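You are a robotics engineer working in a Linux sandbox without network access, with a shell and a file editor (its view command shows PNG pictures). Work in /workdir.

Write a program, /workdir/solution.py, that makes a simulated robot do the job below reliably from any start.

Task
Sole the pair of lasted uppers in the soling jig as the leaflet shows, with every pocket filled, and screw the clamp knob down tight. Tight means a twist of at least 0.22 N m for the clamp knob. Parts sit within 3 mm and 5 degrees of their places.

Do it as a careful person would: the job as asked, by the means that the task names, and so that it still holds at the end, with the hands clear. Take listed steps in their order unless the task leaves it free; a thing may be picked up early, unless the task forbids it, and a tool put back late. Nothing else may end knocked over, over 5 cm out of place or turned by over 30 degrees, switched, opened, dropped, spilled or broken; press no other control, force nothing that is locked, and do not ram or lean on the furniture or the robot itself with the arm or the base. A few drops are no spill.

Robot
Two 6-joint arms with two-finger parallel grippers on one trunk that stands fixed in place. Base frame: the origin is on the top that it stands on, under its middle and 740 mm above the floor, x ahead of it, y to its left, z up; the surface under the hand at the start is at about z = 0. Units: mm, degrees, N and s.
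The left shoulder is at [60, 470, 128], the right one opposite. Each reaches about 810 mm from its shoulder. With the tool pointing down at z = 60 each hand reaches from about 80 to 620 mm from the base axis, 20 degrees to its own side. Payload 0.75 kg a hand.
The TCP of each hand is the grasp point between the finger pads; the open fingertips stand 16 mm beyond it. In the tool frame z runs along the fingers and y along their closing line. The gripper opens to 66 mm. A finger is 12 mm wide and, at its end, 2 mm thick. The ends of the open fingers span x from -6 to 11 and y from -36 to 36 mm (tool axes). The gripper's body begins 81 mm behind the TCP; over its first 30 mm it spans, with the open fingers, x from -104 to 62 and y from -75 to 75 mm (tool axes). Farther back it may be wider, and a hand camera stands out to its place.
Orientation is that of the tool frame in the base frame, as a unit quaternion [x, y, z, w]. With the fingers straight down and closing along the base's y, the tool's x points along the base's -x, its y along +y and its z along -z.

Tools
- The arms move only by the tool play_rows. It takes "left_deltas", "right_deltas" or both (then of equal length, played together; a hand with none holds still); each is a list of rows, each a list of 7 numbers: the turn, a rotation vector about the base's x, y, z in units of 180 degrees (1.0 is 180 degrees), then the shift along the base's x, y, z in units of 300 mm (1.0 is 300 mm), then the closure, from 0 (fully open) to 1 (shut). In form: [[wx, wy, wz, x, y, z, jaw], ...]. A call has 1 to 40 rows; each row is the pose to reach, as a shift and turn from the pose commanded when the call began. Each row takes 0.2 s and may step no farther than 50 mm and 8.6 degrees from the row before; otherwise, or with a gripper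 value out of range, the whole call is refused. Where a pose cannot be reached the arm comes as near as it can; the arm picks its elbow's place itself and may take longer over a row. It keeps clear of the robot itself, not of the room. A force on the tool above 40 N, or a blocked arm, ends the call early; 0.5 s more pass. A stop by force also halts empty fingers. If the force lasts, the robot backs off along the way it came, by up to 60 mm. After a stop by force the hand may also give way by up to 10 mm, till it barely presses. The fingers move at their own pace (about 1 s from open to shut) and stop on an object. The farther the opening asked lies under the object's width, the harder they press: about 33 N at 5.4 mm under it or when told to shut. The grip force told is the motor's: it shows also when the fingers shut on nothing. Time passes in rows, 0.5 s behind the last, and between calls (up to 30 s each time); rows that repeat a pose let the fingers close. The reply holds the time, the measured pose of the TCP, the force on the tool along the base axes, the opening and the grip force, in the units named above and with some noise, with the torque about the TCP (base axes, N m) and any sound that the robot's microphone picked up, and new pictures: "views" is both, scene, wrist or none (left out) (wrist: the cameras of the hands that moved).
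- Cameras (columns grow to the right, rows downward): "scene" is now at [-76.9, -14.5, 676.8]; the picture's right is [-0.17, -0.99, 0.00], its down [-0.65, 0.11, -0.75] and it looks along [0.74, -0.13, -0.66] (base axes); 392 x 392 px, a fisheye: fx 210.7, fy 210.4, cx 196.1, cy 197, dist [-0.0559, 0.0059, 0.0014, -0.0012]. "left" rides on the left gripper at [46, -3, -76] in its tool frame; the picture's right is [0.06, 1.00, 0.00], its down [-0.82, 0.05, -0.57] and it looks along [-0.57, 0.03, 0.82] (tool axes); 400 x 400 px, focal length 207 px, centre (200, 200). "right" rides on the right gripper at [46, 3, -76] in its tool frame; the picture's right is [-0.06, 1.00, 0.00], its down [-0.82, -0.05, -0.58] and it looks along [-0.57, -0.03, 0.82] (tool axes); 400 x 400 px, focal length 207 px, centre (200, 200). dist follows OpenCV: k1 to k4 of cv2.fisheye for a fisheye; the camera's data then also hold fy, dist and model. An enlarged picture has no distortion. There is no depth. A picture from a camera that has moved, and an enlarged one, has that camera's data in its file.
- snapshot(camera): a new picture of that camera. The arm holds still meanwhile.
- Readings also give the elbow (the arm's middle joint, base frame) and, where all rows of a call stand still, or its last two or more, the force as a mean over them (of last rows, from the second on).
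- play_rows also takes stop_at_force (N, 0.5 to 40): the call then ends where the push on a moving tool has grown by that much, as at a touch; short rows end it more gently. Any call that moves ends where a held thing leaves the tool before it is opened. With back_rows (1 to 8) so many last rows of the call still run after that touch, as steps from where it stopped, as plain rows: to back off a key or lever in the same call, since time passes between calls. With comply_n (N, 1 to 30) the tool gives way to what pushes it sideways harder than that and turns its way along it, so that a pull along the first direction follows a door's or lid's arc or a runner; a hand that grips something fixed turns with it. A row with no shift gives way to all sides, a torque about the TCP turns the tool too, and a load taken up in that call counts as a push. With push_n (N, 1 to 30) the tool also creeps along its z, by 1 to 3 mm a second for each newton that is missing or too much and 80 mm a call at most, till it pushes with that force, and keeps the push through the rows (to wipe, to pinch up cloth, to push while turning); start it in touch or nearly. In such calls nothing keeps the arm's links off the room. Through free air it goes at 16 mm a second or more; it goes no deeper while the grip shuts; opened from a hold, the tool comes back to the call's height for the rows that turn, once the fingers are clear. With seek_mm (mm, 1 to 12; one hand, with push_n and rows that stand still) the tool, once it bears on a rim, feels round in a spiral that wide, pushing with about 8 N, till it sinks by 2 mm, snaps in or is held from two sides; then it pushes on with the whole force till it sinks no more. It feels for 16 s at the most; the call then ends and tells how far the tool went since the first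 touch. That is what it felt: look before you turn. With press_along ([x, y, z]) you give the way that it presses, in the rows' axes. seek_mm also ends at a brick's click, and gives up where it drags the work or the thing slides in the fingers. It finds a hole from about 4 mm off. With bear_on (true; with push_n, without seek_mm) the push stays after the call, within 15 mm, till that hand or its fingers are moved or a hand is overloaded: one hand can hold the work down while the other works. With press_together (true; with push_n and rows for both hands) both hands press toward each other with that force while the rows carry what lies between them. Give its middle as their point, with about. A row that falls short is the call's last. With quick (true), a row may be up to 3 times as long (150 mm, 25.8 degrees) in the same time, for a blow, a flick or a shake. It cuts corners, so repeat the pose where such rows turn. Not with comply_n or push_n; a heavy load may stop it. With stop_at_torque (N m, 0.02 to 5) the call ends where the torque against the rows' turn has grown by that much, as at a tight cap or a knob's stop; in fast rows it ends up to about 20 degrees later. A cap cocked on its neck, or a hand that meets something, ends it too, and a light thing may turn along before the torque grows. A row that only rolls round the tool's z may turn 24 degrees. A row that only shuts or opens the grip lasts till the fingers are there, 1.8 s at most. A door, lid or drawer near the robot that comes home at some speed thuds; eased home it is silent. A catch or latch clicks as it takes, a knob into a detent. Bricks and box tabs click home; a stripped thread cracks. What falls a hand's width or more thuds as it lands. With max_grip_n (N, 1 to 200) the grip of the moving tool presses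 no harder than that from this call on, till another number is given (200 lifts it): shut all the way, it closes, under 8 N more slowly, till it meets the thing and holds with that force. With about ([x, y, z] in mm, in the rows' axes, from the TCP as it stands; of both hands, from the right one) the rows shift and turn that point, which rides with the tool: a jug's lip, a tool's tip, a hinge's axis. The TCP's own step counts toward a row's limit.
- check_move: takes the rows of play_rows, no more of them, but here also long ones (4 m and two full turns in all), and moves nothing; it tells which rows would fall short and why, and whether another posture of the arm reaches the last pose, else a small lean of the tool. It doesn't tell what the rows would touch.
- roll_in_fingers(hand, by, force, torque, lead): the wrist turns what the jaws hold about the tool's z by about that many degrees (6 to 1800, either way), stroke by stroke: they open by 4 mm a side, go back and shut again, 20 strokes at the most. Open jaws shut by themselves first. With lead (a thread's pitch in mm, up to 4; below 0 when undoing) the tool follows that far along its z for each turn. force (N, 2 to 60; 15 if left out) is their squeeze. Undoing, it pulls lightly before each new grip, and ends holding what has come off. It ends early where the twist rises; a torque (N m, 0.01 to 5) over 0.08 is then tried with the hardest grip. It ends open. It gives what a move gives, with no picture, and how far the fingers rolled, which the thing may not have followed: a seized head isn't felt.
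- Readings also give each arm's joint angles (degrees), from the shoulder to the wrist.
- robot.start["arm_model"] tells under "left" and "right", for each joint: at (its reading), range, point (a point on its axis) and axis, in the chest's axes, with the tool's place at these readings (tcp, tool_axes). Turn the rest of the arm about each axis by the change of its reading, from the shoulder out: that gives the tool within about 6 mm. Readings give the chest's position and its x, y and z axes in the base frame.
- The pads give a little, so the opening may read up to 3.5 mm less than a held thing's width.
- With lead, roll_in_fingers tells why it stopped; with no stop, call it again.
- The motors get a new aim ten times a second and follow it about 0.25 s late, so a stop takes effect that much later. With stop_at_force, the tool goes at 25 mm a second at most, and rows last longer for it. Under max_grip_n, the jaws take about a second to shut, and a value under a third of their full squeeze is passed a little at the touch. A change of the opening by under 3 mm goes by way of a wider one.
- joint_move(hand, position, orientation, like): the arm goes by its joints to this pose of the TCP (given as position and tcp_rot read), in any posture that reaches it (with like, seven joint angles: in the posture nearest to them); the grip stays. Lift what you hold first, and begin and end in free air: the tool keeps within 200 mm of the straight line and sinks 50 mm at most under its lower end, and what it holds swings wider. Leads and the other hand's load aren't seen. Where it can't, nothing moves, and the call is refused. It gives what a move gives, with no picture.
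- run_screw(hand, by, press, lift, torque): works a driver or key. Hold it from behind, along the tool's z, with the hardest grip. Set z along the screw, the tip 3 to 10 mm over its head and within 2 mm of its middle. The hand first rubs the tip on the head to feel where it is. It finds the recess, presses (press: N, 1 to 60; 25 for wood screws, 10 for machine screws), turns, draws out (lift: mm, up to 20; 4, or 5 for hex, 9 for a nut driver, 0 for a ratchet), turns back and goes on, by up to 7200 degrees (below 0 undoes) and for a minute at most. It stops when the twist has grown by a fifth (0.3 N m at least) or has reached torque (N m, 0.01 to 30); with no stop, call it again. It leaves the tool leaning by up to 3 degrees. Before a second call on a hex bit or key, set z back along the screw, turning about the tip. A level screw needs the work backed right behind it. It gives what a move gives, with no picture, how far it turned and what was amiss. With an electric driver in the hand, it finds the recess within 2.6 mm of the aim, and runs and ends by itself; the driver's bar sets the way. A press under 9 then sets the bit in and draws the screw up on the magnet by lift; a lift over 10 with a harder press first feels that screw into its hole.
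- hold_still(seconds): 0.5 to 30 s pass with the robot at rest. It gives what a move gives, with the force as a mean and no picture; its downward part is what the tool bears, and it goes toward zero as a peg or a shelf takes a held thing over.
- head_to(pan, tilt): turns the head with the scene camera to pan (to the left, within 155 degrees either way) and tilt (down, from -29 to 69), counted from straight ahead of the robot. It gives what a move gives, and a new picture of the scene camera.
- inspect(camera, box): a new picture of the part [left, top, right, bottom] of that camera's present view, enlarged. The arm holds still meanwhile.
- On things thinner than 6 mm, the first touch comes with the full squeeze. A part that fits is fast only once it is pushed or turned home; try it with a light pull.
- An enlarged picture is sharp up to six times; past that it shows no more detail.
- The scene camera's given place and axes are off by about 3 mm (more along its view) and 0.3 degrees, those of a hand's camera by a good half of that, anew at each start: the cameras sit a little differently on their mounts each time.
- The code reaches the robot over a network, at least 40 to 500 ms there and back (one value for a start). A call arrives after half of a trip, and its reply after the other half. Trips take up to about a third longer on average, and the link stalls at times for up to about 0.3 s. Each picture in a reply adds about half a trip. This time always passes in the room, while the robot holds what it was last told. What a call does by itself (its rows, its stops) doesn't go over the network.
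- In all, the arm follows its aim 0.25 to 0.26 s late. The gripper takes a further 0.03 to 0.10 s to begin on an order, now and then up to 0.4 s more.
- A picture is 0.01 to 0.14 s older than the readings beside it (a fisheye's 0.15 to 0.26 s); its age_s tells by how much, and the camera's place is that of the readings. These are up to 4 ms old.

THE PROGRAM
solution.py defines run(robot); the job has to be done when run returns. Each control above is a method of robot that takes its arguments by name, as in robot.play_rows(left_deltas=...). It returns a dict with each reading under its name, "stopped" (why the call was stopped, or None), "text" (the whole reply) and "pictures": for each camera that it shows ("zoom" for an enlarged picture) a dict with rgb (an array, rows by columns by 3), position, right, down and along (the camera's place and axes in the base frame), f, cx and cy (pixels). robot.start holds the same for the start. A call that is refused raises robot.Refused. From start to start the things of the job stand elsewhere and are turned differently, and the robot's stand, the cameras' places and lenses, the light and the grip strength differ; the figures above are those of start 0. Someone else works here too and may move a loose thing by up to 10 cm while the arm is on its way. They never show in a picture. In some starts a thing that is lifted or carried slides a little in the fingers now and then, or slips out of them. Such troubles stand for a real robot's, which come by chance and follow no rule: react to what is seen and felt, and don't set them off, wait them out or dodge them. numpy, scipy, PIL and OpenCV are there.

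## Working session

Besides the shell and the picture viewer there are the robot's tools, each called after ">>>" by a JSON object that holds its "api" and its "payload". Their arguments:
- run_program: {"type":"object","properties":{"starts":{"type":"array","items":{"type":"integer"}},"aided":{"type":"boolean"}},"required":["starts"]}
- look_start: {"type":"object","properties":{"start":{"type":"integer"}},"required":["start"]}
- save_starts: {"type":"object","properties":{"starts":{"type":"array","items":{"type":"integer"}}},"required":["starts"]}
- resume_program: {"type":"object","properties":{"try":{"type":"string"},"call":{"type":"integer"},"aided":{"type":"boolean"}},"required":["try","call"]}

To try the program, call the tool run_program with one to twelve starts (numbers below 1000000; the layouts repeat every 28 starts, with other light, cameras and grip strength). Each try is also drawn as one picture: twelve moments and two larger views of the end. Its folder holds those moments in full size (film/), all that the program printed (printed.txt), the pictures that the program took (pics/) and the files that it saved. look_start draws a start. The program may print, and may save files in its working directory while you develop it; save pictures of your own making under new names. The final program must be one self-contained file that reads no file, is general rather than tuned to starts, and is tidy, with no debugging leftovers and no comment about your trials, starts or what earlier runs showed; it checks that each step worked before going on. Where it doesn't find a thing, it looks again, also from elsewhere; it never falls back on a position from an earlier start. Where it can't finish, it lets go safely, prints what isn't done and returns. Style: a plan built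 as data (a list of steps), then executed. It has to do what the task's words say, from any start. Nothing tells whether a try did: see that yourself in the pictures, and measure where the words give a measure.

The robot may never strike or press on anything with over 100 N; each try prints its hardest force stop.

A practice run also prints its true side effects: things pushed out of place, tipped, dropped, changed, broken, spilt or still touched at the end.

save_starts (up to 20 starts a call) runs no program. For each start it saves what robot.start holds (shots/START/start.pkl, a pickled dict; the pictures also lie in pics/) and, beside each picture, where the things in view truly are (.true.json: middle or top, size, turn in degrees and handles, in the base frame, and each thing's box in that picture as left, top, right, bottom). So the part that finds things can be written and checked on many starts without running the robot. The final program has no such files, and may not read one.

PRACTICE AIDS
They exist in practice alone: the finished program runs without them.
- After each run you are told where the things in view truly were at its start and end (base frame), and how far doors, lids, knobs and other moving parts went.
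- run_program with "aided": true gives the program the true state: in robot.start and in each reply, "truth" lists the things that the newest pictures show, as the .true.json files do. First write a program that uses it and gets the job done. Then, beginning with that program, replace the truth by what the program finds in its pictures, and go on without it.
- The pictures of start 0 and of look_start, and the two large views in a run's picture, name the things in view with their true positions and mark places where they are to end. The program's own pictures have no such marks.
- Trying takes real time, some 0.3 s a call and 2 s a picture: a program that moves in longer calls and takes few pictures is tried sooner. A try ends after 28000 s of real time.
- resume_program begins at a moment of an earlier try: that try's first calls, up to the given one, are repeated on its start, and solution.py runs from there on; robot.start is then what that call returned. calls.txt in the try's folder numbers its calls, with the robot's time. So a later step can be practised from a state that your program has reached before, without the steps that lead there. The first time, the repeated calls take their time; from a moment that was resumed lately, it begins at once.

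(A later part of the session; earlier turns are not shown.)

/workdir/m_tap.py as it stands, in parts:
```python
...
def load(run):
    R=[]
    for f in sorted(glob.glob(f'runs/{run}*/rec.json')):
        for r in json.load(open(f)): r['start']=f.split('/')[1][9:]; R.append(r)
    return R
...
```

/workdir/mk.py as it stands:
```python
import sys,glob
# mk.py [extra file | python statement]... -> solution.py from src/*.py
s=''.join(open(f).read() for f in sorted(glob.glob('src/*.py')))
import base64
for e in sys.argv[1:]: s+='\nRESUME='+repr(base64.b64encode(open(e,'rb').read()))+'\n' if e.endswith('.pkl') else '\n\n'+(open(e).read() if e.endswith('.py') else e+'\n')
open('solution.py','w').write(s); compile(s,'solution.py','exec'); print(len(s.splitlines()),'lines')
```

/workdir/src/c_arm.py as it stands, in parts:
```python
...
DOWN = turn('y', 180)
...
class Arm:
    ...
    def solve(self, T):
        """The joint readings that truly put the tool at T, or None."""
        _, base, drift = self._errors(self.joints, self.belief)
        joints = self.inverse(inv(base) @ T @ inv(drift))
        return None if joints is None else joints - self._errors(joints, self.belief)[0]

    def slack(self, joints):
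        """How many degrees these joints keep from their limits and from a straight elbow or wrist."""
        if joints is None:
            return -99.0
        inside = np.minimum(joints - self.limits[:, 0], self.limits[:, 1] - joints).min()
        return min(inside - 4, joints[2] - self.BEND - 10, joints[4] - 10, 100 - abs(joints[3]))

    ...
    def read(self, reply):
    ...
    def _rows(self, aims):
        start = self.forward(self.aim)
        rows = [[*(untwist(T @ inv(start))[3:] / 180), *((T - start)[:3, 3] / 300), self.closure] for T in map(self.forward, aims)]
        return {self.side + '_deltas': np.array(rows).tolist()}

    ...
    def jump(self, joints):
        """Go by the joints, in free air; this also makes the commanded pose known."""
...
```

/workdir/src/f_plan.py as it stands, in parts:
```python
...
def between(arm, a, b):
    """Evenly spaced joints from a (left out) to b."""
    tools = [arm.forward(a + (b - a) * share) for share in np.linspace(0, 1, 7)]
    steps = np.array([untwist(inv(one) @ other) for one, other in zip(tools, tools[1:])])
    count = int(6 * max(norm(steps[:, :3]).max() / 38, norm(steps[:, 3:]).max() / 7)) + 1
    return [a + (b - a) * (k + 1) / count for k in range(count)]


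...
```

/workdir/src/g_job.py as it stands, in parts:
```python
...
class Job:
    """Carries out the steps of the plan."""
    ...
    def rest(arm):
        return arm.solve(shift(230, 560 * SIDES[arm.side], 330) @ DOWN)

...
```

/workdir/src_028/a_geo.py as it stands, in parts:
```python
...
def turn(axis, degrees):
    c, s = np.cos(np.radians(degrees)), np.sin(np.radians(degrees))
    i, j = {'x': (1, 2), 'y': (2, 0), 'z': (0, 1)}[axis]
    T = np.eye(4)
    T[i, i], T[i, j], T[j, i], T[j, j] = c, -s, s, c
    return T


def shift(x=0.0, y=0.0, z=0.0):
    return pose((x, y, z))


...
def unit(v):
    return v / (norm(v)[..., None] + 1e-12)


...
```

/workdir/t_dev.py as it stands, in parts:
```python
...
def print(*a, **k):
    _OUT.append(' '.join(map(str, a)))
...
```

```bash
cd /workdir && cat src/e_scene.py
```

```text
# ---------------------------------------------------------------- where things are

class Thing:
    """Something in the scene. It rides on its parent (an arm or another thing), or lies on the table."""

    def __init__(self, belief, name, kind):
        self.belief, self.name, self.kind = belief, name, kind
        self.parent, self.known, self.done, self.unsure, self.width = None, False, False, False, 0.0

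    def put(self, T, spread, parent=None, pivot=np.eye(4)):
        """Take it to be at T in its parent's frame, give or take the spread about the pivot."""
        self.parent, self.known, self.before, self.after = parent, True, T @ pivot, inv(pivot)
        self.belief.reset(self.name, spread)

    def local(self, values=None):
        return self.before @ twist((values or self.belief)[self.name]) @ self.after

    def pose(self, values=None):
        return self.local(values) if self.parent is None else self.parent.pose(values) @ self.local(values)

    def middle(self):
        return carry(self.pose(), self.kind.middle)

    def shapes(self):
        return self.kind.sunk if self.done else self.kind.shapes

    def lineage(self):
        return [self] + (self.parent.lineage() if isinstance(self.parent, Thing) else [])

    def loosen(self, spread):
        self.belief.loosen(self.name, spread)


def lying(across, yaw):
    """The spread of something that lies flat."""
    return [across, across, 0.1, 0.05, 0.05, yaw]


def free(along, about):
    return [along] * 3 + [about] * 3


class Ground:
    """The height of everything on the table, and the same widened by several margins."""

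    CORNER, SIZE = np.array([-200, -850]), np.array([1100, 1700])
    MARGINS = (0, 1, 2, 3, 4, 6, 8, 11, 15)

    def __init__(self, blocks):
        level = np.zeros(self.SIZE, np.uint8)
        for outline, height in sorted(blocks, key=lambda block: block[1]):
            corners = np.round((outline - self.CORNER)[:, ::-1] * 8).astype(np.int32)
            cv2.fillPoly(level, [corners], int(np.clip(height, 0, 255)), shift=3)
        levels = [level]
        for step in np.diff(self.MARGINS):
            shape = cv2.MORPH_RECT if len(levels) == 2 else cv2.MORPH_ELLIPSE
            levels.append(cv2.dilate(levels[-1], cv2.getStructuringElement(shape, (2 * step + 1,) * 2)))
        self.levels = np.dstack(levels)

    def under(self, points):
        i, j = np.clip(np.round(points[:, :2] - self.CORNER).astype(int), 0, self.SIZE - 1).T
        return self.levels[i, j]

    def room(self, points):
        """The widest margin that all these points keep; -1 if one of them strikes something."""
        clear = np.all(self.under(points) <= np.minimum(points[:, 2:], 254), 0).sum()
        return self.MARGINS[clear - 1] if clear else -1

    def resting(self, kind, T):
        """How a kind comes to lie if it is let down over the flat pose T."""
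        heights = self.under(carry(T, kind.feet))[:, 0].astype(float)
        if not heights.any():
            return T
        plane = np.c_[kind.feet[:, :2], np.ones(len(heights))]
        ahead, aside, height = linprog([0, 0, 1], -plane, -heights, bounds=[(-0.5, 0.5), (-0.5, 0.5), (0, None)]).x
        return T @ twist([0, 0, height, *np.degrees(np.arctan([aside, -ahead])), 0])

    def landing(self, kind, eye, x, y, yaw):
        """The lowest resting pose of a kind whose patch shows, from the eye, as if it lay on the table at x, y."""
        for lift in (*range(0, 40, 4), *range(40, 160, 12)):
            xy = eye[:2] + ([x, y] - eye[:2]) * (1 - lift / (eye[2] - kind.patch[1]))
            T = self.resting(kind, flat(*xy, 0, yaw) @ shift(*-kind.middle))
            if carry(T, kind.middle)[2] <= lift + 2:
                break
        return T


class Overhead:
    """Pictures from one place, laid on the table's plane, in tints relative to the table's own."""

    STEP, CORNER, SIZE = 2.0, np.array([-60, -680]), (440, 680)

    def __init__(self, views, cameras, screens):
        self.eye = cameras[0][:3, 3]
        points = at_height(self.CORNER + self.STEP * np.indices(self.SIZE).reshape(2, -1).T, 0)
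        rgb, inside = np.zeros((*self.SIZE, 3), np.float32), np.zeros(self.SIZE)
        for view, camera in zip(views, cameras):
            seen = carry(inv(camera), points)
            pixels = view.pixels(seen).reshape(*self.SIZE, 2)
            depth = np.minimum(pixels, view.size - 1 - pixels).min(2) * (seen[:, 2] > 20).reshape(self.SIZE)
            better = depth > inside
            rgb[better], inside[better] = view.colours(pixels)[better], depth[better]
        valid = (inside > 0).astype(np.uint8)
        for points in screens:
            cv2.fillConvexPoly(valid, cv2.convexHull(self.cells(points)[:, ::-1].astype(np.int32)), 0)
        table = np.median(rgb[valid > 0], 0)
        tint = np.log((np.where(valid[..., None], rgb, table) + 8) / (table + 8))
        red, blue = tint[..., 0] - tint[..., 1], tint[..., 2] - tint[..., 1]
        self.hue, self.saturation = np.degrees(np.arctan2(blue, red)), np.hypot(red, blue)
        level = tint.mean(2)
        around = cv2.medianBlur(np.clip(128 + 100 * level, 0, 255).astype(np.uint8), 61) / 100 - 1.28
        self.brightness = level - np.clip(around, -0.3, 0.3)
        slope = np.hypot(*np.gradient(cv2.GaussianBlur(level, (0, 0), 0.8)))
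        self.relief = cv2.erode(cv2.dilate(slope, np.ones((7, 7))), np.ones((13, 13)))

    def cells(self, points):
        """Where points in the room show in the grid."""
        below = self.eye[:2] + (points[:, :2] - self.eye[:2]) * self.eye[2] / np.maximum(self.eye[2] - points[:, 2:], 20)
        return (below - self.CORNER) / self.STEP

    def places(self, kind, count):
        """The likeliest (x, y, yaw) for the patch of a kind's colour."""
        colour, (outline, height) = kind.colour, kind.patch
        mask = (self.brightness > colour.brightness[0]) & (self.brightness < colour.brightness[1]) & (self.relief >= colour.relief)
        if colour.hue is None:
            mask &= self.saturation < colour.saturation
        else:
            mask &= (self.saturation > colour.saturation) & (np.abs(wrap(self.hue - colour.hue)) < 20)
        nearer = 1 - height / self.eye[2]
        outline = (outline - kind.middle[:2]) / nearer / self.STEP
        half = int(norm(outline).max()) + 9
        yaws = [0] if kind.turns == ANY_TURN else range(0, 180, 12)
        answers = []
        for yaw in yaws:
            inner = np.zeros((2 * half + 1,) * 2, np.float32)
            cv2.fillPoly(inner, [np.round(outline @ turn('z', -yaw)[:2, :2] + half)[:, ::-1].astype(np.int32)], 1)
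            ring = cv2.dilate(inner, np.ones((15, 15))) - cv2.dilate(inner, np.ones((7, 7)))
            answers.append(cv2.filter2D(mask.astype(np.float32), -1, inner / inner.sum() - ring / ring.sum()))
        best, which = np.max(answers, 0), np.argmax(answers, 0)
        found = []
        while len(found) < count and best.max() > 0.12:
            i, j = np.unravel_index(best.argmax(), best.shape)
            xy = self.eye[:2] + (self.CORNER + self.STEP * np.array([i, j]) - self.eye[:2]) * nearer
            if abs(xy[1]) < np.interp(xy[0], [0, 60, 150, 220], [380, 380, 540, 640]) and norm(xy) > 55:
                found.append((*xy, yaws[which[i, j]]))
            cv2.circle(best, (int(j), int(i)), int(0.8 * (half - 9)) + 5, 0, -1)
        return found


def fisheye_pixels(picture, points):
    lens = np.array([[picture['f'], 0, picture['cx']], [0, picture['fy'], picture['cy']], [0, 0, 1.0]])
    seen = carry(inv(View(picture).given), points)[None]
    return cv2.fisheye.projectPoints(seen, np.zeros(3), np.zeros(3), lens, np.array(picture['dist'], float))[0][0]


def in_sight(view, camera, thing):
    seen = carry(inv(camera) @ thing.pose(), thing.kind.shapes[0].points)
    pixels = view.pixels(seen)
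    return np.any((seen[:, 2] > 20) & np.all((pixels > -30) & (pixels < view.size + 30), 1))


class Scene:
    """The jig, the leaflet and the parts, as the cameras find them."""

    WALL = 330.0

    def __init__(self, robot, belief, kinds):
        self.robot, self.belief = robot, belief
        self.jig, self.leaflet = Thing(belief, 'jig', JIG), Thing(belief, 'leaflet', LEAFLET)
        self.parts = [Thing(belief, f'{kind.name} {number}', kind) for number, kind in enumerate(kinds)]
        self.tilts = cycle((60, 57, 63))
        belief.reset('head', [3, 3, 4, 0.3, 0.3, 0.3])

    def things(self):
        return [thing for thing in [self.jig, self.leaflet] + self.parts if thing.known]

    def loose(self, kind=None):
        return [part for part in self.parts if not part.done and kind in (None, part.kind)]

    def missing(self):
        return [part for part in self.loose() if not part.known]

    def ground(self, without=None):
        blocks = [(circle(52), 20), (circle(36), 255), (rectangle(400, 1700, self.jig.pose()[0, 3] + self.WALL + 200), 255)]
        for y in (-470, 470):
            blocks += [(circle(106, 16, 60, y)[1::2], 6), (circle(70, 16, 60, y), 170)]
        for thing in self.things():
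            if thing is not without:
                T = thing.pose()
                blocks += [(carry(T, at_height(outline, 0))[:, :2], T[2, 3] + height + 0.3) for outline, height in thing.kind.blocks]
        return Ground(blocks)

    # from the head

    def tiles(self):
        """Enlarged pictures of the whole table."""
        picture = self.robot.head_to(pan=0, tilt=next(self.tilts))['pictures']['scene']
        views = []
        for x in (170, 520):
            for y in (-370, 0, 370):
                corners = fisheye_pixels(picture, at_height(rectangle(370, 390, x, y), 0))
                middle, half = (corners.min(0) + corners.max(0)) / 2, np.ptp(corners, axis=0).max() / 2
                box = [int(v) for v in (*(middle - half), *(middle + half))]
                views.append(View(self.robot.inspect(camera='scene', box=box)['pictures']['zoom']))
        return views

    @staticmethod
    def head_camera(view, values):
        return view.given @ twist(values['head'])

    def match(self, kind, views, camera_of, start, spread, search=0, reaches=(6, 3, 2)):
        """Lay a kind on the edges near a flat pose: the pose found, and the fit."""
        backs = [inv(camera_of(view, self.belief)) for view in views]

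        def layout_of(x):
            T = start @ flat(x[0], x[1], 0, x[2])
            return [(view, shape, back @ T, True) for view, back in zip(views, backs) for shape in kind.shapes]

        x, information = np.zeros(3), prior(spread)
        if search:
            x, _ = coarse_fit(layout_of, x, information + prior(1e3, 1e3, 0.1), search)
        fit = Fit(layout_of, x, information, reaches)
        return start @ flat(fit.x[0], fit.x[1], 0, fit.x[2]), fit

    def settle_in(self, thing, T, views, camera_of, groups):
        """Enter a thing that was found at T into the belief."""
        thing.put(T, lying(20, 10))
        self.belief.accept(self.belief.fit(groups + [thing.name], lambda values: [
            (view, shape, inv(camera_of(view, values)) @ thing.pose(values), True)
            for view in views for shape in thing.kind.shapes], (2,)))
        thing.loosen(lying(0.6, 0.2 if thing is self.jig else 1.5))

    def find_fixtures(self, views):
        def best(thing, views, starts, spread, search):
            found = [self.match(thing.kind, views, self.head_camera, start, spread, search, (10, 5, 3, 2)) for start in starts]
            T, fit = max(found, key=lambda pair: np.dot(pair[1].scores, pair[1].counts))
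            if fit.merit < 0.45:
                raise Trouble(f'the {thing.name} was not found')
            self.settle_in(thing, T, views, self.head_camera, [])

        best(self.jig, views[4:5], [flat(370, 0, 0, yaw) for yaw in range(-12, 13, 4)], [80, 80, 8], 120)
        behind = [self.jig.pose() @ shift(x, y) for x in (130, 142, 160) for y in range(-120, 121, 15)]
        best(self.leaflet, views[3:], behind, [30, 60, 4], 0)

    def screens(self):
        """Points round each of the things whose colours could be taken for a part's."""
        tall = [self.leaflet] + [part for part in self.loose() if part.known and part.kind.height > 50]
        arcs = [carry(self.jig.pose(), prism(outline, PLATE_TOP, top)) for outline, top in JIG.blocks[2:]]
        return arcs + [carry(thing.pose(), np.vstack([shape.points for shape in thing.kind.shapes])) for thing in tall]

    def find_parts(self, views, camera_of, groups):
        """Look for the missing parts, the tall ones first."""
        cameras = [camera_of(view, self.belief) for view in views]
        for tall in (True, False):
            batch = [part for part in self.missing() if (part.kind.height > 50) == tall]
            overhead, ground, sightings = Overhead(views, cameras, self.screens()), self.ground(), []
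            for kind in dict.fromkeys(part.kind for part in batch):
                for place in overhead.places(kind, sum(part.kind.colour == kind.colour for part in self.parts) + 2):
                    sightings.append((*self.sighting(kind, place, ground, views, cameras, camera_of), kind))
            for score, T, view, kind in sorted(sightings, key=lambda sighting: -sighting[0]):
                wanted = [part for part in batch if part.kind is kind and not part.known]
                eye, top = cameras[0][:3, 3], kind.middle + [0, 0, kind.patch[1]]
                rivals = [carry(part.pose(), part.kind.middle + [0, 0, part.kind.patch[1]]) for part in self.parts
                          if part.known and (not part.done or part.kind.colour == kind.colour)]
                if score > 0.5 and wanted and all(norm(np.cross(unit(carry(T, top) - eye), rival - eye)) > 9 for rival in rivals):
                    self.settle_in(wanted[0], T, [view], camera_of, groups)

    def sighting(self, kind, place, ground, views, cameras, camera_of):
        """How well a kind fits round a patch of its colour, its pose there, and the view that shows it."""
        x, y, yaw = place
        centred = [np.abs(view.pixels(carry(inv(camera), [[x, y, kind.patch[1]]]))[0] - view.size / 2).max()
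                   for view, camera in zip(views, cameras)]
        view, eye = views[np.argmin(centred)], cameras[0][:3, 3]
        extra = range(0, 360, 24) if kind.height > 50 else {1: HALF_TURN, 2: (0, 45, 90, 135)}.get(len(kind.turns), (0,))
        found = [self.match(kind, [view], camera_of, ground.landing(kind, eye, x, y, yaw + e), [8, 8, 12], 10) for e in extra]
        T, _ = max(found, key=lambda pair: pair[1].merit)
        found += [self.match(kind, [view], camera_of, T @ offset, [8, 8, 12])
                  for offset in (shift(), shift(x=-4), shift(x=4), shift(y=-3), shift(y=3))]
        T, fit = max(found, key=lambda pair: pair[1].merit)
        return fit.merit, T, view

    # from a hand

    def look(self, arm, view, focus, search=0, guesses=({},), reaches=(8, 4, 2), near=130):
        """Fit the things in focus, their neighbours and the fingers to a picture of the hand's camera.

        The fit has a score and a count of edge samples for each thing.
        """
        camera = arm.camera()
        others = [thing for thing in self.things() if thing not in focus and in_sight(view, camera, thing)]
        centre = arm.pose()[:2, 3]
        tracked = focus + [thing for thing in others if thing is self.jig or
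                           thing is not self.leaflet and norm(thing.pose()[:2, 3] - centre) < near]
        covers = [thing for thing in others if thing not in tracked]
        fingers = [(FINGERS[side], shift(y=side * arm.gap / 2)) for side in (-1, 1)]

        def layout_from(values):
            back, hand = inv(arm.camera(values)), inv(arm.mount(values))
            return ([(view, shape, T, thing in tracked) for thing in tracked + covers
                     for T in [back @ thing.pose(values)] for shape in thing.shapes()]
                    + [(view, shape, hand @ T, False) for shape, T in fingers])

        names = list(dict.fromkeys(member.name for thing in tracked for member in thing.lineage()))
        fit = self.belief.fit(arm.groups + names, layout_from, reaches, search, guesses)
        owners = np.array([number for number, thing in enumerate(tracked) for _ in thing.shapes()])
        counts, hits = (np.bincount(owners, weights) for weights in (fit.counts, np.multiply(fit.counts, fit.scores)))
        fit.count, fit.score = dict(zip(tracked, counts)), dict(zip(tracked, hits / np.maximum(counts, 1)))
        return fit
```

```bash
cd /workdir && cut -c1-260 runs/030_start1/out.txt | head -120
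```

```text
== finding the things call 0 t 0
  found: missing ['arch shank 5'] raised []
  L1 jig:0.89/371 sur 0.7 arm [-1.2  0.  -1.5] own [-0.  0. -0. -0. -0. -0.]
  L2 jig:0.86/351 sur 1.7 arm [ 3.3 -1.  -0.2] own [ 0.  0. -0. -0. -0. -0.]
  L3 jig:0.93/341 sur 1.2 arm [0.3 0.7 0. ] own [-0.  0.  0.  0.  0.  0.]
  L4 jig:0.84/343 sur 1.6 arm [-1.  -0.5  0.2] own [-0.  0.  0.  0.  0. -0.]
  L5 jig:0.93/358 sur 0.5 arm [ 0.2 -0.1 -0. ] own [ 0. -0.  0. -0.  0. -0.]
  L6 jig:0.85/377 sur 1.3 arm [-1.3 -3.1  1.4] own [-0. -0. -0.  0. -0. -0.]
  L7 jig:0.90/322 sur 0.7 arm [ 0.3 -0.  -0.8] own [-0. -0.  0.  0.  0.  0.]
  L8 jig:0.82/348 sur 1.0 arm [-0.5 -0.3  0.3] own [-0.  0.  0. -0.  0. -0.]
  L9 jig:0.85/349 sur 0.8 arm [ 0.1 -0.6  0. ] own [ 0. -0. -0.  0. -0.  0.]
  L10 jig:0.84/338 sur 0.9 arm [ 0.1  0.5 -0.3] own [ 0. -0. -0. -0. -0.  0.]
  found: missing [] raised []
  L11 search
== rake arch shank 5 [ 697. -294.   -0.] 110 call 0 t 0
  L12 rch shank 5:0.96/84 sur 0.8 arm [1.3 0.4 0.5] own [-1.   1.1  0.   0.   0.  -0.9]
    go 4.0 [1.1 2.  2.5] [ 0.3 -0.3  0.4]
    go 5.0 [ 0.4 -0.5 -5. ] [-0.3  0.4 -0.1]
    go 4.0 [1.1 0.9 2.9] [ 0.1 -0.2  0.1]
    go 3 [2.4 2.  6.6] [ 0.5 -0.7  0.1]
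    go 5 [ 0.   0.7 -2.8] [-0.1 -0.1 -0.1]
    go 8 [-1.3 -1.2 -6.7] [-0.2  0.6 -0.1]
  found: missing [] raised []
  now [([321.0, 319.0, -0.0], 1), ([683.0, -306.0, -0.0], 166)]
== rake cushion pad 13 [502. 117.  -0.] 2 call 0 t 0
  L13 hion pad 13:0.65/16 sur 2.6 arm [ 0.3 -0.   0.1] own [ 5.7 -1.4  0.   0.  -0.  -1.1]
  L14 hion pad 13:0.65/16 sur 2.6 arm [ 0.3 -0.   0.1] own [ 5.7 -1.4  0.   0.  -0.  -1.1]
  L15 hion pad 13:0.65/16 sur 2.6 arm [ 0.3 -0.   0.1] own [ 5.7 -1.4  0.   0.  -0.  -1.1]
    go 4.0 [-2.1 -0.7  1.8] [-0.1  0.1 -0. ]
    go 5.0 [-4.2  1.  -3.4] [ 0.4  0.5 -0.1]
    go 4.0 [-0.9 -0.8  1.7] [-0.1 -0.3 -0. ]
    go 3 [1.9 0.8 2.4] [ 0.  -0.3  0.1]
    go 5 [1.6 0.2 0.9] [ 0.1 -0.2  0.2]
    go 8 [-1.9  1.1 -3.1] [0.3 0.3 0. ]
  found: missing [] raised []
  now [([437.0, 361.0, -0.0], 1), ([127.0, 177.0, 0.0], -6), ([326.0, -310.0, -0.0], 0), ([298.0, -351.0, -0.0], -1), ([107.0, -239.0, -0.0], 5), ([409.0, 117.0, -0.0], 4)]
== rake heel light 6 [198. 308.  -0.] -5 call 0 t 0
  L16 eel light 6:0.92/40 sur 0.8 arm [0.5 0.1 0.1] own [ 0.4 -1.4 -0.  -0.  -0.  -1.2]
    go 4.0 [-1.5  0.1 -1.2] [0.4 0.3 0. ]
    go 3 [-0.6  1.8 -0.4] [0.3 0.3 0.4]
    go 5 [-3.3  2.9 -0.7] [0.6 0.5 0.3]
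    go 8 [-0.8 -0.9  4.3] [-0.6 -0.3 -0. ]
  found: missing [] raised []
  now [([248.0, 227.0, -0.0], -17), ([149.0, -383.0, -0.0], 66)]
== right arch shank call 0 t 0
  L17 rch shank 5:0.18/58 sur 2.0 arm [0.3 0.2 0.1] own [-4.6 -3.8  2.3  0.7 -1.5  1.1]
  L18 rch shank 5:0.18/58 sur 2.0 arm [0.3 0.2 0.1] own [-4.6 -3.8  2.3  0.7 -1.5  1.1]
  L19 rch shank 5:0.18/58 sur 2.0 arm [0.3 0.2 0.1] own [-4.6 -3.8  2.3  0.7 -1.5  1.1]
TROUBLE the arch shank is not where it should be
  found: missing [] raised []
== right heel light call 0 t 0
  L20 eel light 6:0.80/52 sur 1.2 arm [-0.3 -0.1 -0.4] own [ 0.6  0.2  0.6  0.6  1.6 -0.2]
  L21 eel light 6:0.68/52 sur 3.3 arm [-0.8 -1.   0. ] own [-0.4  0.2  0.5 -0.5  7.3  0.4]
  L22 eel light 6:0.68/52 sur 3.3 arm [-0.8 -1.   0. ] own [-0.4  0.2  0.5 -0.5  7.3  0.4]
  L23 eel light 6:0.68/52 sur 3.3 arm [-0.8 -1.   0. ] own [-0.4  0.2  0.5 -0.5  7.3  0.4]
  L24 eel light 6:0.74/52 sur 3.4 arm [ 0.6 -0.7 -0.3] own [-0.4 -0.2 -0.2 -0.7  0.1  0.1]
  examined heel light 6 [248.2 226.9   0.9] 162 tilt 8.9 [0.85 0.92 0.6  2.77 2.74 0.96]
  choice heel light 7 [ 149. -383.] right cost 6.0 w 26 lean 12 
  L25 eel light 7:0.91/54 sur 1.3 arm [-0.3 -1.5  0.1] own [ 0.8 -1.1  0.   0.   0.  -0.4]
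  L26 eel light 7:0.91/82 sur 0.5 arm [ 0.1 -0.  -0.2] own [-0.1  0.3 -0.  -0.  -0.   0.4]
  SHORT ["right hand out of reach, approached as far as the arm can: row 1 (row 1: the arm would meet the robot's body; short by 3.0 mm and 1.0 degrees)"]
    go 4.0 [-1.9 -0.2  1.6] [-0.9  0.6 -0.6]
  SHORT ["right hand out of reach, approached as far as the arm can: row 2 (row 2: the arm would meet the robot's body; short by 6.0 mm and 0.0 degrees)"]
    go 4.0 [-2.  -0.3 10.9] [-0.9  0.6 -0.6]
  SHORT ["right hand out of reach, approached as far as the arm can: row 1 (row 1: the arm would meet the robot's body; short by 6.0 mm and 1.0 degrees)"]
    go 4.0 [-2.  -0.4 10.9] [-0.9  0.6 -0.6]
  SHORT ["right hand out of reach, approached as far as the arm can: row 3 (row 3: the arm would meet the robot's body; short by 5.0 mm and 1.0 degrees)"]
    go 4.0 [-4.3 -3.7 12.1] [-2.1  1.3 -0.7]
    go 5.0 [-3.3 -2.2 13.7] [-1.4  0.8 -0.6]
  SHORT ["right hand out of reach, approached as far as the arm can: row 1 (row 1: the arm would meet the robot's body; short by 3.0 mm and 1.0 degrees)"]
    go 4.0 [-5.2 -2.8 25.5] [-2.1  1.4 -1. ]
  gap 0.0 -> 0.0 23.2N z 48.7 F [-0.88  2.56 -5.64]
TROUBLE the fingers did not close on the heel light
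  gap 8.0 -> 7.2 0.1N z 49.0 F [ 3.42 -1.64 -3.15]
  STOP play_rows stopped in row 3 (right hand): the force on the tool passed its limit at 40 N (the readings are from after the stop); the commanded pose is now the measured one
CRASH Traceback (most recent call last):
  File "solution.py", line 2019, in _run
    T = part.pose(); job.pick(part, choice)
                     ~~~~~~~~^^^^^^^^^^^^^^
  File "solution.py", line 1661, in pick
    raise Trouble(f'the fingers did not close on the {kind.name}')
<run_path>.Trouble: the fingers did not close on the heel light

During handling of the above exception, another exception occurred:

Traceback (most recent call last):
  File "solution.py", line 1992, in run
    else: _run(robot)
          ~~~~^^^^^^^
  File "solution.py", line 2022, in _run
    print('TROUBLE', e); job.clear_hands(); job.survey()
                         ~~~~~~~~~~~~~~~^^
  File "solution.py", line 1866, in clear_hands
    self.empty_hand(arm)
    ~~~~~~~~~~~~~~~^^^^^
  File "solution.py", line 1858, in empty_hand
    self.rise(arm, 45)
    ~~~~~~~~~^^^^^^^^^
  File "solution.py", line 1466, in rise
    arm.follow([joints for joints in stages if joints is not None] or [arm.joints], learn=arm.synced)
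    ~~~~~~~~~~^^^^^^^^^^^^^^^^^^^^^^^^^^^^^^^^^^^^^^^^^^^^^^^^^^^^^^^^^^^^^^^^^^^^^^^^^^^^^^^^^^^^^^^
  File "solution.py", line 613, in follow
    self.send(self._aims(path), **options)
    ~~~~~~~~~^^^^^^^^^^^^^^^^^^^^^^^^^^^^^
  File "solution.py", line 609, in send
    raise Trouble('the move ended early: ' + str(self.reply['stopped'] or 'the arm fell short'))
<run_path>.Trouble: the move ended early: stopped in row 3 (right hand): the force on the tool passed its limit at 40 N (the readings are from after the stop); the commanded pose is now the measured one

END calls 114 t 281.3 real 371
```

```bash
cd /workdir && cat m_c.py; cat m_c2.py; cat L.py; python L.py 030_start1 17 2>&1 | tail -2; tail -12 runs/030_start1/calls.txt | cut -c1-300; ls runs/030_start1
```

```text
exec(open('m_ref.py').read())
# m_c.py half run n n n run n n : crops round the first thing in focus
half=float(sys.argv[1]); ims=[]
for a in sys.argv[2:]:
    if '_' in a: L=looks(a); continue
    for n in range(int(a.split('-')[0]),int(a.split('-')[-1])+1):
        l=L[n]; ims.append(crop(l,l['focus'][0],half=half,out=450))
sheet(ims,4)
exec(open('m_ref.py').read())
half=float(sys.argv[1]); ims=[]
for a in sys.argv[2:]:
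    if '_' in a: L=looks(a+'/../'+a); continue
    for n in range(int(a.split('-')[0]),int(a.split('-')[-1])+1):
        l=L[n]; ims.append(crop(l,l['focus'][0],half=half,out=320,dots=False))
sheet(ims,6)
import sys,glob,subprocess
# L.py run n n n ... [cols]: sheet of look pictures
import cv2,numpy as np
d=sorted(glob.glob(f'/workdir/runs/{sys.argv[1]}*'))[0]; ns=[]
for a in sys.argv[2:]:
    ns+=list(range(int(a.split('-')[0]),int(a.split('-')[-1])+1))
ims=[cv2.imread(f'{d}/L{n:03d}.jpg') for n in ns]; ims=[i for i in ims if i is not None]; cols=3 if len(ims)<=6 else 4
S=600 if cols==3 else 450; ims=[cv2.resize(i,(S,S),interpolation=cv2.INTER_AREA) for i in ims]
cols=min(cols,len(ims))
while len(ims)%cols: ims.append(np.zeros_like(ims[0]))
cv2.imwrite('/tmp/m.png',np.vstack([np.hstack(ims[i:i+cols]) for i in range(0,len(ims),cols)]))
103 269.9 s snapshot
104 271.5 s play_rows
105 271.6 s snapshot
106 272.6 s play_rows
107 273.7 s play_rows
108 274.5 s play_rows
109 275.7 s play_rows
110 277.0 s play_rows
111 277.8 s play_rows
112 279.2 s play_rows
113 280.2 s play_rows
114 281.3 s play_rows
L001.jpg
L002.jpg
L003.jpg
L004.jpg
L005.jpg
L006.jpg
L007.jpg
L008.jpg
L009.jpg
L010.jpg
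L011.jpg
L012.jpg
L013.jpg
L014.jpg
L015.jpg
L016.jpg
L017.jpg
L018.jpg
L019.jpg
L020.jpg
L021.jpg
L022.jpg
L023.jpg
L024.jpg
L025.jpg
L026.jpg
calls.txt
film
film.png
log.pkl
out.txt
pics
printed.txt
solution.py
```

View /workdir/runs/030_start1/L017.jpg

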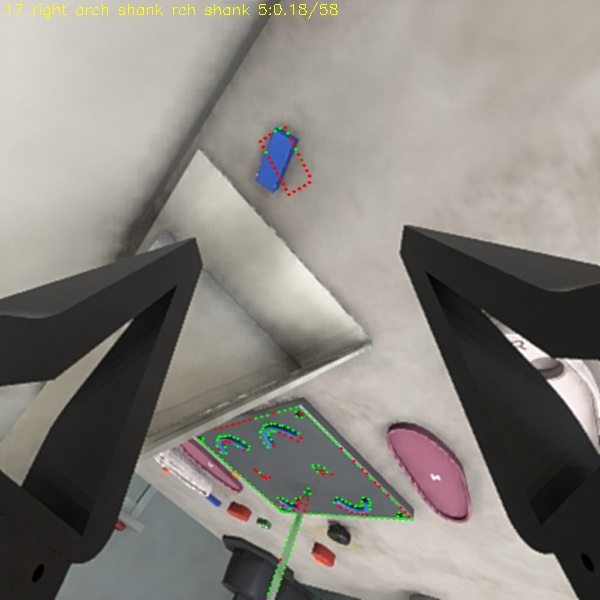

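```bash
cd /workdir && cat x_shank.py; cat > x_bar.py <<'EOF'
def _run(robot):
    job = Job(robot); arm = job.arms[1]
    arm.jump(job.rest(arm))
    for lean in (0, 12, -12):
      for yaw in (66, 156, 246, 336):
        for far in (0, 10, 25, 50):
            xy = np.array([149, -383.]); xy = xy + far * unit(xy - [60, -470])
            T = shift(*xy, 20) @ turn('z', yaw) @ DOWN @ turn('y', lean)
            j = arm.solve(T)
            if arm.slack(j) < 0: print(' ', lean, yaw, far, 'slack'); continue
            t1 = robot.check_move(**arm._rows([j]))['text']
            way = between(arm, arm.joints, arm.solve(shift(z=120) @ T))
            way = way[len(way)//4::max(1,len(way)//4)] + [arm.solve(shift(z=z) @ T) for z in (120, 60, 30, 15, 0)]
            t2 = robot.check_move(**arm._rows(way))['text']
            print(' ', lean, yaw, far, j.round(), '\n   A', t1[:500].replace('\n', ' | '), '\n   B', len(way), t2[:700].replace('\n', ' | '))
EOF
python mk.py t_dev.py x_bar.py
```

```text
def _run(robot):
    job = Job(robot); job.carry_out(PLAN[0])
    for side in SIDES:
        t = Thing(job.belief, 'fake ' + side, MIDSOLE[side]); t.put(shift(2.6, 62 * SIDES[side], PLATE_TOP + 3), lying(1, 1), job.scene.jig); job.placed[side + ' midsole'] = t
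    far = lambda p: -min(norm(p.middle() - a.shoulder) for a in job.arms)
    for kind in (SHANK, PAD, LIGHT):
        part = min([p for p in job.scene.loose(kind) if p.known], key=far); STATE['step'] = 'rake'; print('== rake', part.name, part.middle().round(), round(yaw_of(part.pose())), 'call 0 t 0')
        try: job.rake(part)
        except Trouble as e: print('TROUBLE', e)
        job.clear_hands(); job.survey(); print('  now', [(p.middle().round().tolist(), round(yaw_of(p.pose()))) for p in job.scene.loose(kind) if p.known])
    for step in PLAN:
        if step.name in ('right arch shank', 'left heel pad', 'left outer pad', 'right heel light', 'right heel pad', 'right outer pad'):
            for k in range(1):
                STATE['step'] = step.name; print('== ' + step.name + ' call 0 t 0')
                try:
                    part, choice, spot = job.choose(step)
                    T = part.pose(); job.pick(part, choice)
                    job.lay_down(part, T @ turn('z', choice.turn) if spot is None else spot @ turn('z', choice.place_turn))
                except Trouble as e:
                    print('TROUBLE', e); job.clear_hands(); job.survey()
    job.clear_hands()
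2014 lines
```

>>> {"api": "run_program", "payload": {"starts": [1]}}

```text
start 1: the program ran to its end; ended at 14 s after 97 calls; force stops 0; side effects: none; picture: runs/031_start1/film.png
truly, at the start (base frame, mm): left outsole middle [437.0, 174.0, 5.0], turned 0.0 degrees; left midsole middle [450.0, 265.0, 11.0], turned 6.0 degrees; lasted left upper middle [526.0, 411.0, 41.0], turned -76.0 degrees; cushion pad middle [509.0, 118.0, 5.0], turned 97.0 degrees; heel light middle [199.0, 309.0, 5.0], turned -7.0 degrees; arch shank middle [328.0, 321.0, 5.0], turned 180.0 degrees; press cap middle [162.0, 135.0, 9.0], turned 4.0 degrees; right outsole middle [375.0, -211.0, 5.0], turned -16.0 degrees; right midsole middle [455.0, -340.0, 11.0], turned -9.0 degrees; lasted right upper middle [383.0, -440.0, 41.0], turned 10.0 degrees; cushion pad middle [298.0, -350.0, 5.0], turned -120.0 degrees; cushion pad middle [327.0, -309.0, 5.0], turned -79.0 degrees; heel light middle [150.0, -381.0, 5.0], turned 67.0 degrees; arch shank middle [695.0, -295.0, 5.0], turned -70.0 degrees; press cap middle [296.0, 254.0, 9.0], turned -125.0 degrees; press bar middle [560.0, -499.0, 6.0], turned -175.0 degrees
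truly, at the end (base frame, mm): left outsole middle [437.0, 174.0, 5.0], turned 0.0 degrees; left midsole middle [450.0, 265.0, 11.0], turned 6.0 degrees; lasted left upper middle [526.0, 411.0, 41.0], turned -76.0 degrees; cushion pad middle [509.0, 118.0, 5.0], turned 97.0 degrees; heel light middle [199.0, 309.0, 5.0], turned -7.0 degrees; arch shank middle [328.0, 321.0, 5.0], turned 180.0 degrees; press cap middle [162.0, 135.0, 9.0], turned 4.0 degrees; right outsole middle [375.0, -211.0, 5.0], turned -16.0 degrees; right midsole middle [455.0, -340.0, 11.0], turned -9.0 degrees; lasted right upper middle [383.0, -440.0, 41.0], turned 10.0 degrees; cushion pad middle [298.0, -350.0, 5.0], turned -120.0 degrees; cushion pad middle [327.0, -309.0, 5.0], turned -79.0 degrees; heel light middle [150.0, -381.0, 5.0], turned 67.0 degrees; arch shank middle [695.0, -295.0, 5.0], turned -70.0 degrees; press cap middle [296.0, 254.0, 9.0], turned -125.0 degrees; press bar middle [560.0, -499.0, 6.0], turned -175.0 degrees
END calls 97 t 2.3 real 28
```

```bash
cd /workdir && cut -c1-420 runs/031_start1/out.txt | head -66
```

```text
  0 66 0 [ 44. -31. 162.   0.  49. -22.] 
   A right hand would fall short: row 1 (row 1: the arm would meet the robot's body; short by 98.0 mm and 17.0 degrees; no clear posture reaches the last pose from here) 
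   B 9 right hand would fall short: row 6, 7, 8, 9 (row 6: the arm would meet the robot's body; short by 22.0 mm and 0.0 degrees; no clear posture reaches the last pose from here)
  0 66 10 [ 44. -28. 160.   0.  48. -22.] 
   A right hand would fall short: row 1 (row 1: the arm would meet the robot's body; short by 98.0 mm and 17.0 degrees; no clear posture reaches the last pose from here; it does with the tool turned by [-14.0, 6.0, 0.0] degrees about the base axes) 
   B 9 right hand would fall short: row 7, 8, 9 (row 7: the arm would meet the robot's body; short by 18.0 mm and 0.0 degrees; no clear posture reaches the last pose from here; it does with the tool turned by [-14.0, 6.0, 0.0] degrees about the base axes)
  0 66 25 [ 44. -24. 158.   0.  47. -22.] 
   A right hand would fall short: row 1 (row 1: the arm would meet the robot's body; short by 99.0 mm and 17.0 degrees; another posture of the arm reaches the last pose) 
   B 9 every row is in reach
  0 66 50 [ 44. -18. 153.   0.  45. -22.] 
   A every row is in reach 
   B 9 every row is in reach
  0 156 0 [  44.  -31.  162.    0.   49. -112.] 
   A right hand would fall short: row 1 (row 1: the arm would meet the robot's body; short by 98.0 mm and 41.0 degrees; no clear posture reaches the last pose from here) 
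   B 9 right hand would fall short: row 6, 7, 8, 9 (row 6: the arm would meet the robot's body; short by 20.0 mm and 0.0 degrees; no clear posture reaches the last pose from here)
  0 156 10 [  44.  -28.  160.    0.   48. -112.] 
   A right hand would fall short: row 1 (row 1: the arm would meet the robot's body; short by 98.0 mm and 41.0 degrees; no clear posture reaches the last pose from here) 
   B 9 right hand would fall short: row 6, 7, 8, 9 (row 6: the arm would meet the robot's body; short by 20.0 mm and 0.0 degrees; no clear posture reaches the last pose from here)
  0 156 25 [  44.  -24.  158.    0.   47. -112.] 
   A right hand would fall short: row 1 (row 1: the arm would meet the robot's body; short by 96.0 mm and 40.0 degrees; no clear posture reaches the last pose from here) 
   B 9 right hand would fall short: row 6, 7, 8, 9 (row 6: the arm would meet the robot's body; short by 19.0 mm and 0.0 degrees; no clear posture reaches the last pose from here)
  0 156 50 [  44.  -18.  153.    0.   45. -112.] 
   A right hand would fall short: row 1 (row 1: the arm would meet the robot's body; short by 89.0 mm and 36.0 degrees; no clear posture reaches the last pose from here; it does with the tool turned by [-14.0, -5.0, 0.0] degrees about the base axes) 
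   B 9 right hand would fall short: row 8, 9 (row 8: the arm would meet the robot's body; short by 18.0 mm and 0.0 degrees; no clear posture reaches the last pose from here; it does with the tool turned by [-14.0, -5.0, 0.0] degrees about the base axes)
  0 246 0 [ 44. -31. 162.  -0.  49. 158.] 
   A right hand would fall short: row 1 (row 1: the arm would meet the robot's body; short by 98.0 mm and 30.0 degrees; no clear posture reaches the last pose from here; it does with the tool turned by [-27.0, 12.0, 0.0] degrees about the base axes) 
   B 9 right hand would fall short: row 6, 7, 8, 9 (row 6: the arm would meet the robot's body; short by 11.0 mm and 0.0 degrees; no clear posture reaches the last pose from here; it does with the tool turned by [-27.0, 12.0, 0.0] degrees about the base axes)
  0 246 10 [ 44. -28. 160.  -0.  48. 158.] 
   A right hand would fall short: row 1 (row 1: the arm would meet the robot's body; short by 97.0 mm and 29.0 degrees; no clear posture reaches the last pose from here; it does with the tool turned by [-14.0, -5.0, 0.0] degrees about the base axes) 
   B 9 right hand would fall short: row 7, 8, 9 (row 7: the arm would meet the robot's body; short by 16.0 mm and 0.0 degrees; no clear posture reaches the last pose from here; it does with the tool turned by [-14.0, -5.0, 0.0] degrees about the base axes)
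  0 246 25 [ 44. -24. 158.  -0.  47. 158.] 
   A right hand would fall short: row 1 (row 1: the arm would meet the robot's body; short by 98.0 mm and 29.0 degrees; no clear posture reaches the last pose from here; it does with the tool turned by [6.0, 14.0, 0.0] degrees about the base axes) 
   B 9 every row is in reach
  0 246 50 [ 44. -18. 153.  -0.  45. 158.] 
   A right hand would fall short: row 1 (row 1: the arm would meet the robot's body; short by 84.0 mm and 25.0 degrees; another posture of the arm reaches the last pose) 
   B 9 every row is in reach
  0 336 0 [ 44. -31. 162.  -0.  49.  68.] 
   A right hand would fall short: row 1 (row 1: the arm would meet the robot's body; short by 101.0 mm and 7.0 degrees; no clear posture reaches the last pose from here) 
   B 8 right hand would fall short: row 5, 6, 7, 8 (row 5: the arm would meet the robot's body; short by 22.0 mm and 0.0 degrees; no clear posture reaches the last pose from here)
  0 336 10 [ 44. -28. 160.  -0.  48.  68.] 
   A right hand would fall short: row 1 (row 1: the arm would meet the robot's body; short by 101.0 mm and 7.0 degrees; no clear posture reaches the last pose from here) 
   B 8 right hand would fall short: row 5, 6, 7, 8 (row 5: the arm would meet the robot's body; short by 22.0 mm and 0.0 degrees; no clear posture reaches the last pose from here)
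  0 336 25 [ 44. -24. 158.  -0.  47.  68.] 
   A right hand would fall short: row 1 (row 1: the arm would meet the robot's body; short by 99.0 mm and 6.0 degrees; no clear posture reaches the last pose from here) 
   B 9 right hand would fall short: row 6, 7, 8, 9 (row 6: the arm would meet the robot's body; short by 22.0 mm and 0.0 degrees; no clear posture reaches the last pose from here)
  0 336 50 [ 44. -18. 153.  -0.  45.  68.] 
   A right hand would fall short: row 1 (row 1: the arm would meet the robot's body; short by 76.0 mm and 5.0 degrees; no clear posture reaches the last pose from here; it does with the tool turned by [-14.0, 6.0, 0.0] degrees about the base axes) 
   B 9 right hand would fall short: row 8, 9 (row 8: the arm would meet the robot's body; short by 17.0 mm and 0.0 degrees; no clear posture reaches the last pose from here; it does with the tool turned by [-14.0, 6.0, 0.0] degrees about the base axes)
  12 66 0 [ 50. -20. 156.  -4.  56. -14.] 
   A right hand would fall short: row 1 (row 1: the arm would meet the robot's body; short by 99.0 mm and 18.0 degrees; no clear posture reaches the last pose from here; it does with the tool turned by [-28.0, -10.0, 4.0] degrees about the base axes) 
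   B 9 right hand would fall short: row 6, 7, 8, 9 (row 6: the arm would meet the robot's body; short by 21.0 mm and 0.0 degrees; no clear posture reaches the last pose from here; it does with the tool turned by [-28.0, -10.0, 4.0] degrees about the base axes)
  12 66 10 [ 49. -18. 154.  -4.  55. -14.] 
   A right hand would fall short: row 1 (row 1: the arm would meet the robot's body; short by 100.0 mm and 18.0 degrees; no clear posture reaches the last pose from here; it does with the tool turned by [-14.0, -5.0, 2.0] degrees about the base axes) 
   B 9 right hand would fall short: row 9 (row 9: the arm would meet the robot's body; short by 10.0 mm and 0.0 degrees; no clear posture reaches the last pose from here; it does with the tool turned by [-14.0, -5.0, 2.0] degrees about the base axes)
  12 66 25 [ 49. -15. 151.  -4.  55. -14.] 
   A right hand would fall short: row 1 (row 1: the arm would meet the robot's body; short by 99.0 mm and 18.0 degrees; another posture of the arm reaches the last pose) 
   B 9 every row is in reach
  12 66 50 [ 48. -10. 146.  -4.  55. -15.] 
   A every row is in reach 
   B 9 every row is in reach
  12 156 0 [ 64. -32. 164. -16.  49. -82.] 
   A right hand would fall short: row 1 (row 1: the arm would meet the robot's body; short by 100.0 mm and 42.0 degrees; no clear posture reaches the last pose from here) 
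   B 9 right hand would fall short: row 6, 7, 8, 9 (row 6: the arm would meet the robot's body; short by 21.0 mm and 0.0 degrees; no clear posture reaches the last pose from here)
  12 156 10 [ 62. -29. 162. -16.  48. -83.] 
   A right hand would fall short: row 1 (row 1: the arm would meet the robot's body; short by 99.0 mm and 42.0 degrees; no clear posture reaches the last pose from here) 
   B 9 right hand would fall short: row 6, 7, 8, 9 (row 6: the arm would meet the robot's body; short by 21.0 mm and 0.0 degrees; no clear posture reaches the last pose from here)
```

```bash
cd /workdir && python - <<'EOF'
t=open('runs/031_start1/out.txt').read().split('\n')
for i in range(0,len(t)-3,3):
    a,b=t[i+1],t[i+2]
    print(t[i].strip()[:50].ljust(50), 'A:', 'NOCLEAR' if 'no clear' in a else 'other' if 'another' in a else 'ok', ' B:', 'ok' if 'every' in b else b.split('short: ')[1].split('(')[0], 'other' if 'another' in b else '')
EOF
python - <<'EOF'
import pickle,numpy as np
L=pickle.load(open('/workdir/runs/030_start1/log.pkl','rb'))
for l in L:
    if l.get('n') in (25,26): print(l['joints'].round(), l['tool'].round(2))
EOF
```

```text
0 66 0 [ 44. -31. 162.   0.  49. -22.]             A: NOCLEAR  B: row 6, 7, 8, 9  
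0 66 10 [ 44. -28. 160.   0.  48. -22.]            A: NOCLEAR  B: row 7, 8, 9  
0 66 25 [ 44. -24. 158.   0.  47. -22.]            A: other  B: ok 
0 66 50 [ 44. -18. 153.   0.  45. -22.]            A: ok  B: ok 
0 156 0 [  44.  -31.  162.    0.   49. -112.]      A: NOCLEAR  B: row 6, 7, 8, 9  
0 156 10 [  44.  -28.  160.    0.   48. -112.]     A: NOCLEAR  B: row 6, 7, 8, 9  
0 156 25 [  44.  -24.  158.    0.   47. -112.]     A: NOCLEAR  B: row 6, 7, 8, 9  
0 156 50 [  44.  -18.  153.    0.   45. -112.]     A: NOCLEAR  B: row 8, 9  
0 246 0 [ 44. -31. 162.  -0.  49. 158.]            A: NOCLEAR  B: row 6, 7, 8, 9  
0 246 10 [ 44. -28. 160.  -0.  48. 158.]           A: NOCLEAR  B: row 7, 8, 9  
0 246 25 [ 44. -24. 158.  -0.  47. 158.]           A: NOCLEAR  B: ok 
0 246 50 [ 44. -18. 153.  -0.  45. 158.]           A: other  B: ok 
0 336 0 [ 44. -31. 162.  -0.  49.  68.]            A: NOCLEAR  B: row 5, 6, 7, 8  
0 336 10 [ 44. -28. 160.  -0.  48.  68.]           A: NOCLEAR  B: row 5, 6, 7, 8  
0 336 25 [ 44. -24. 158.  -0.  47.  68.]           A: NOCLEAR  B: row 6, 7, 8, 9  
0 336 50 [ 44. -18. 153.  -0.  45.  68.]           A: NOCLEAR  B: row 8, 9  
12 66 0 [ 50. -20. 156.  -4.  56. -14.]            A: NOCLEAR  B: row 6, 7, 8, 9  
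12 66 10 [ 49. -18. 154.  -4.  55. -14.]           A: NOCLEAR  B: row 9  
12 66 25 [ 49. -15. 151.  -4.  55. -14.]           A: other  B: ok 
12 66 50 [ 48. -10. 146.  -4.  55. -15.]           A: ok  B: ok 
12 156 0 [ 64. -32. 164. -16.  49. -82.]           A: NOCLEAR  B: row 6, 7, 8, 9  
12 156 10 [ 62. -29. 162. -16.  48. -83.]          A: NOCLEAR  B: row 6, 7, 8, 9  
12 156 25 [ 60. -26. 160. -17.  46. -84.]          A: NOCLEAR  B: row 5, 6, 7, 8  
12 156 50 [ 58. -20. 156. -17.  44. -86.]          A: NOCLEAR  B: row 6, 7, 8  
12 246 0 [ 34. -42. 168.   9.  44. 142.]           A: NOCLEAR  B: row 6, 7, 8, 9  
12 246 10 [ 35. -38. 166.   9.  42. 143.]          A: NOCLEAR  B: row 6, 7, 8, 9  
12 246 25 [ 36. -33. 164.   9.  39. 144.]          A: NOCLEAR  B: row 7, 8, 9  
12 246 50 [ 38. -26. 160.  10.  36. 145.]          A: NOCLEAR  B: row 9  
12 336 0 [ 29. -24. 159.  12.  53.  45.]           A: NOCLEAR  B: row 5, 6, 7, 8  
12 336 10 [ 30. -22. 157.  12.  52.  46.]          A: NOCLEAR  B: row 5, 6, 7, 8  
12 336 25 [ 31. -19. 155.  13.  52.  47.]          A: NOCLEAR  B: row 5, 6, 7, 8  
12 336 50 [ 33. -14. 150.  13.  51.  48.]          A: NOCLEAR  B: row 8, 9  
-12 66 0 [ 34. -42. 168.   9.  44. -38.]           A: NOCLEAR  B: row 6, 7, 8, 9  
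-12 66 10 [ 35. -38. 166.   9.  42. -37.]          A: NOCLEAR  B: row 7, 8, 9  
-12 66 25 [ 36. -33. 164.   9.  39. -36.]          A: NOCLEAR  B: row 8, 9  
-12 66 50 [ 38. -26. 160.  10.  36. -35.]          A: NOCLEAR  B: row 9  
-12 156 0 [  29.  -24.  159.   12.   53. -135.]    A: NOCLEAR  B: row 6, 7, 8, 9  
-12 156 10 [  30.  -22.  157.   12.   52. -134.]   A: NOCLEAR  B: row 6, 7, 8, 9  
-12 156 25 [  31.  -19.  155.   13.   52. -133.]   A: NOCLEAR  B: row 6, 7, 8, 9  
-12 156 50 [  33.  -14.  150.   13.   51. -132.]   A: NOCLEAR  B: row 7, 8  
-12 246 0 [ 50. -20. 156.  -4.  56. 166.]          A: NOCLEAR  B: row 6, 7, 8, 9  
-12 246 10 [ 49. -18. 154.  -4.  55. 166.]         A: other  B: row 9  other
-12 246 25 [ 49. -15. 151.  -4.  55. 166.]         A: other  B: ok 
-12 246 50 [ 48. -10. 146.  -4.  55. 165.]         A: other  B: ok 
-12 336 0 [ 64. -32. 164. -16.  49.  98.]          A: NOCLEAR  B: row 6, 7, 8, 9  
-12 336 10 [ 62. -29. 162. -16.  48.  97.]         A: NOCLEAR  B: row 6, 7, 8, 9  
-12 336 25 [ 60. -26. 160. -17.  46.  96.]         A: NOCLEAR  B: row 6, 7, 8, 9  
-12 336 50 [ 58. -20. 156. -17.  44.  94.]         A: NOCLEAR  B: row 7, 8, 9  
[ 50. -32. 146.  -2.  76. -11.] [[-3.9000e-01 -9.2000e-01 -8.0000e-02  1.5455e+02]
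 [-9.0000e-01  4.0000e-01 -1.8000e-01 -3.7728e+02]
 [ 2.0000e-01 -0.0000e+00 -9.8000e-01  9.7290e+01]
 [ 0.0000e+00  0.0000e+00  0.0000e+00  1.0000e+00]]
[ 51. -22. 154.  -2.  59.  -8.] [[-3.9000e-01 -9.2000e-01 -9.0000e-02  1.5086e+02]
 [-9.0000e-01  4.0000e-01 -2.0000e-01 -3.7565e+02]
 [ 2.2000e-01  0.0000e+00 -9.8000e-01  3.3590e+01]
 [ 0.0000e+00  0.0000e+00  0.0000e+00  1.0000e+00]]
```

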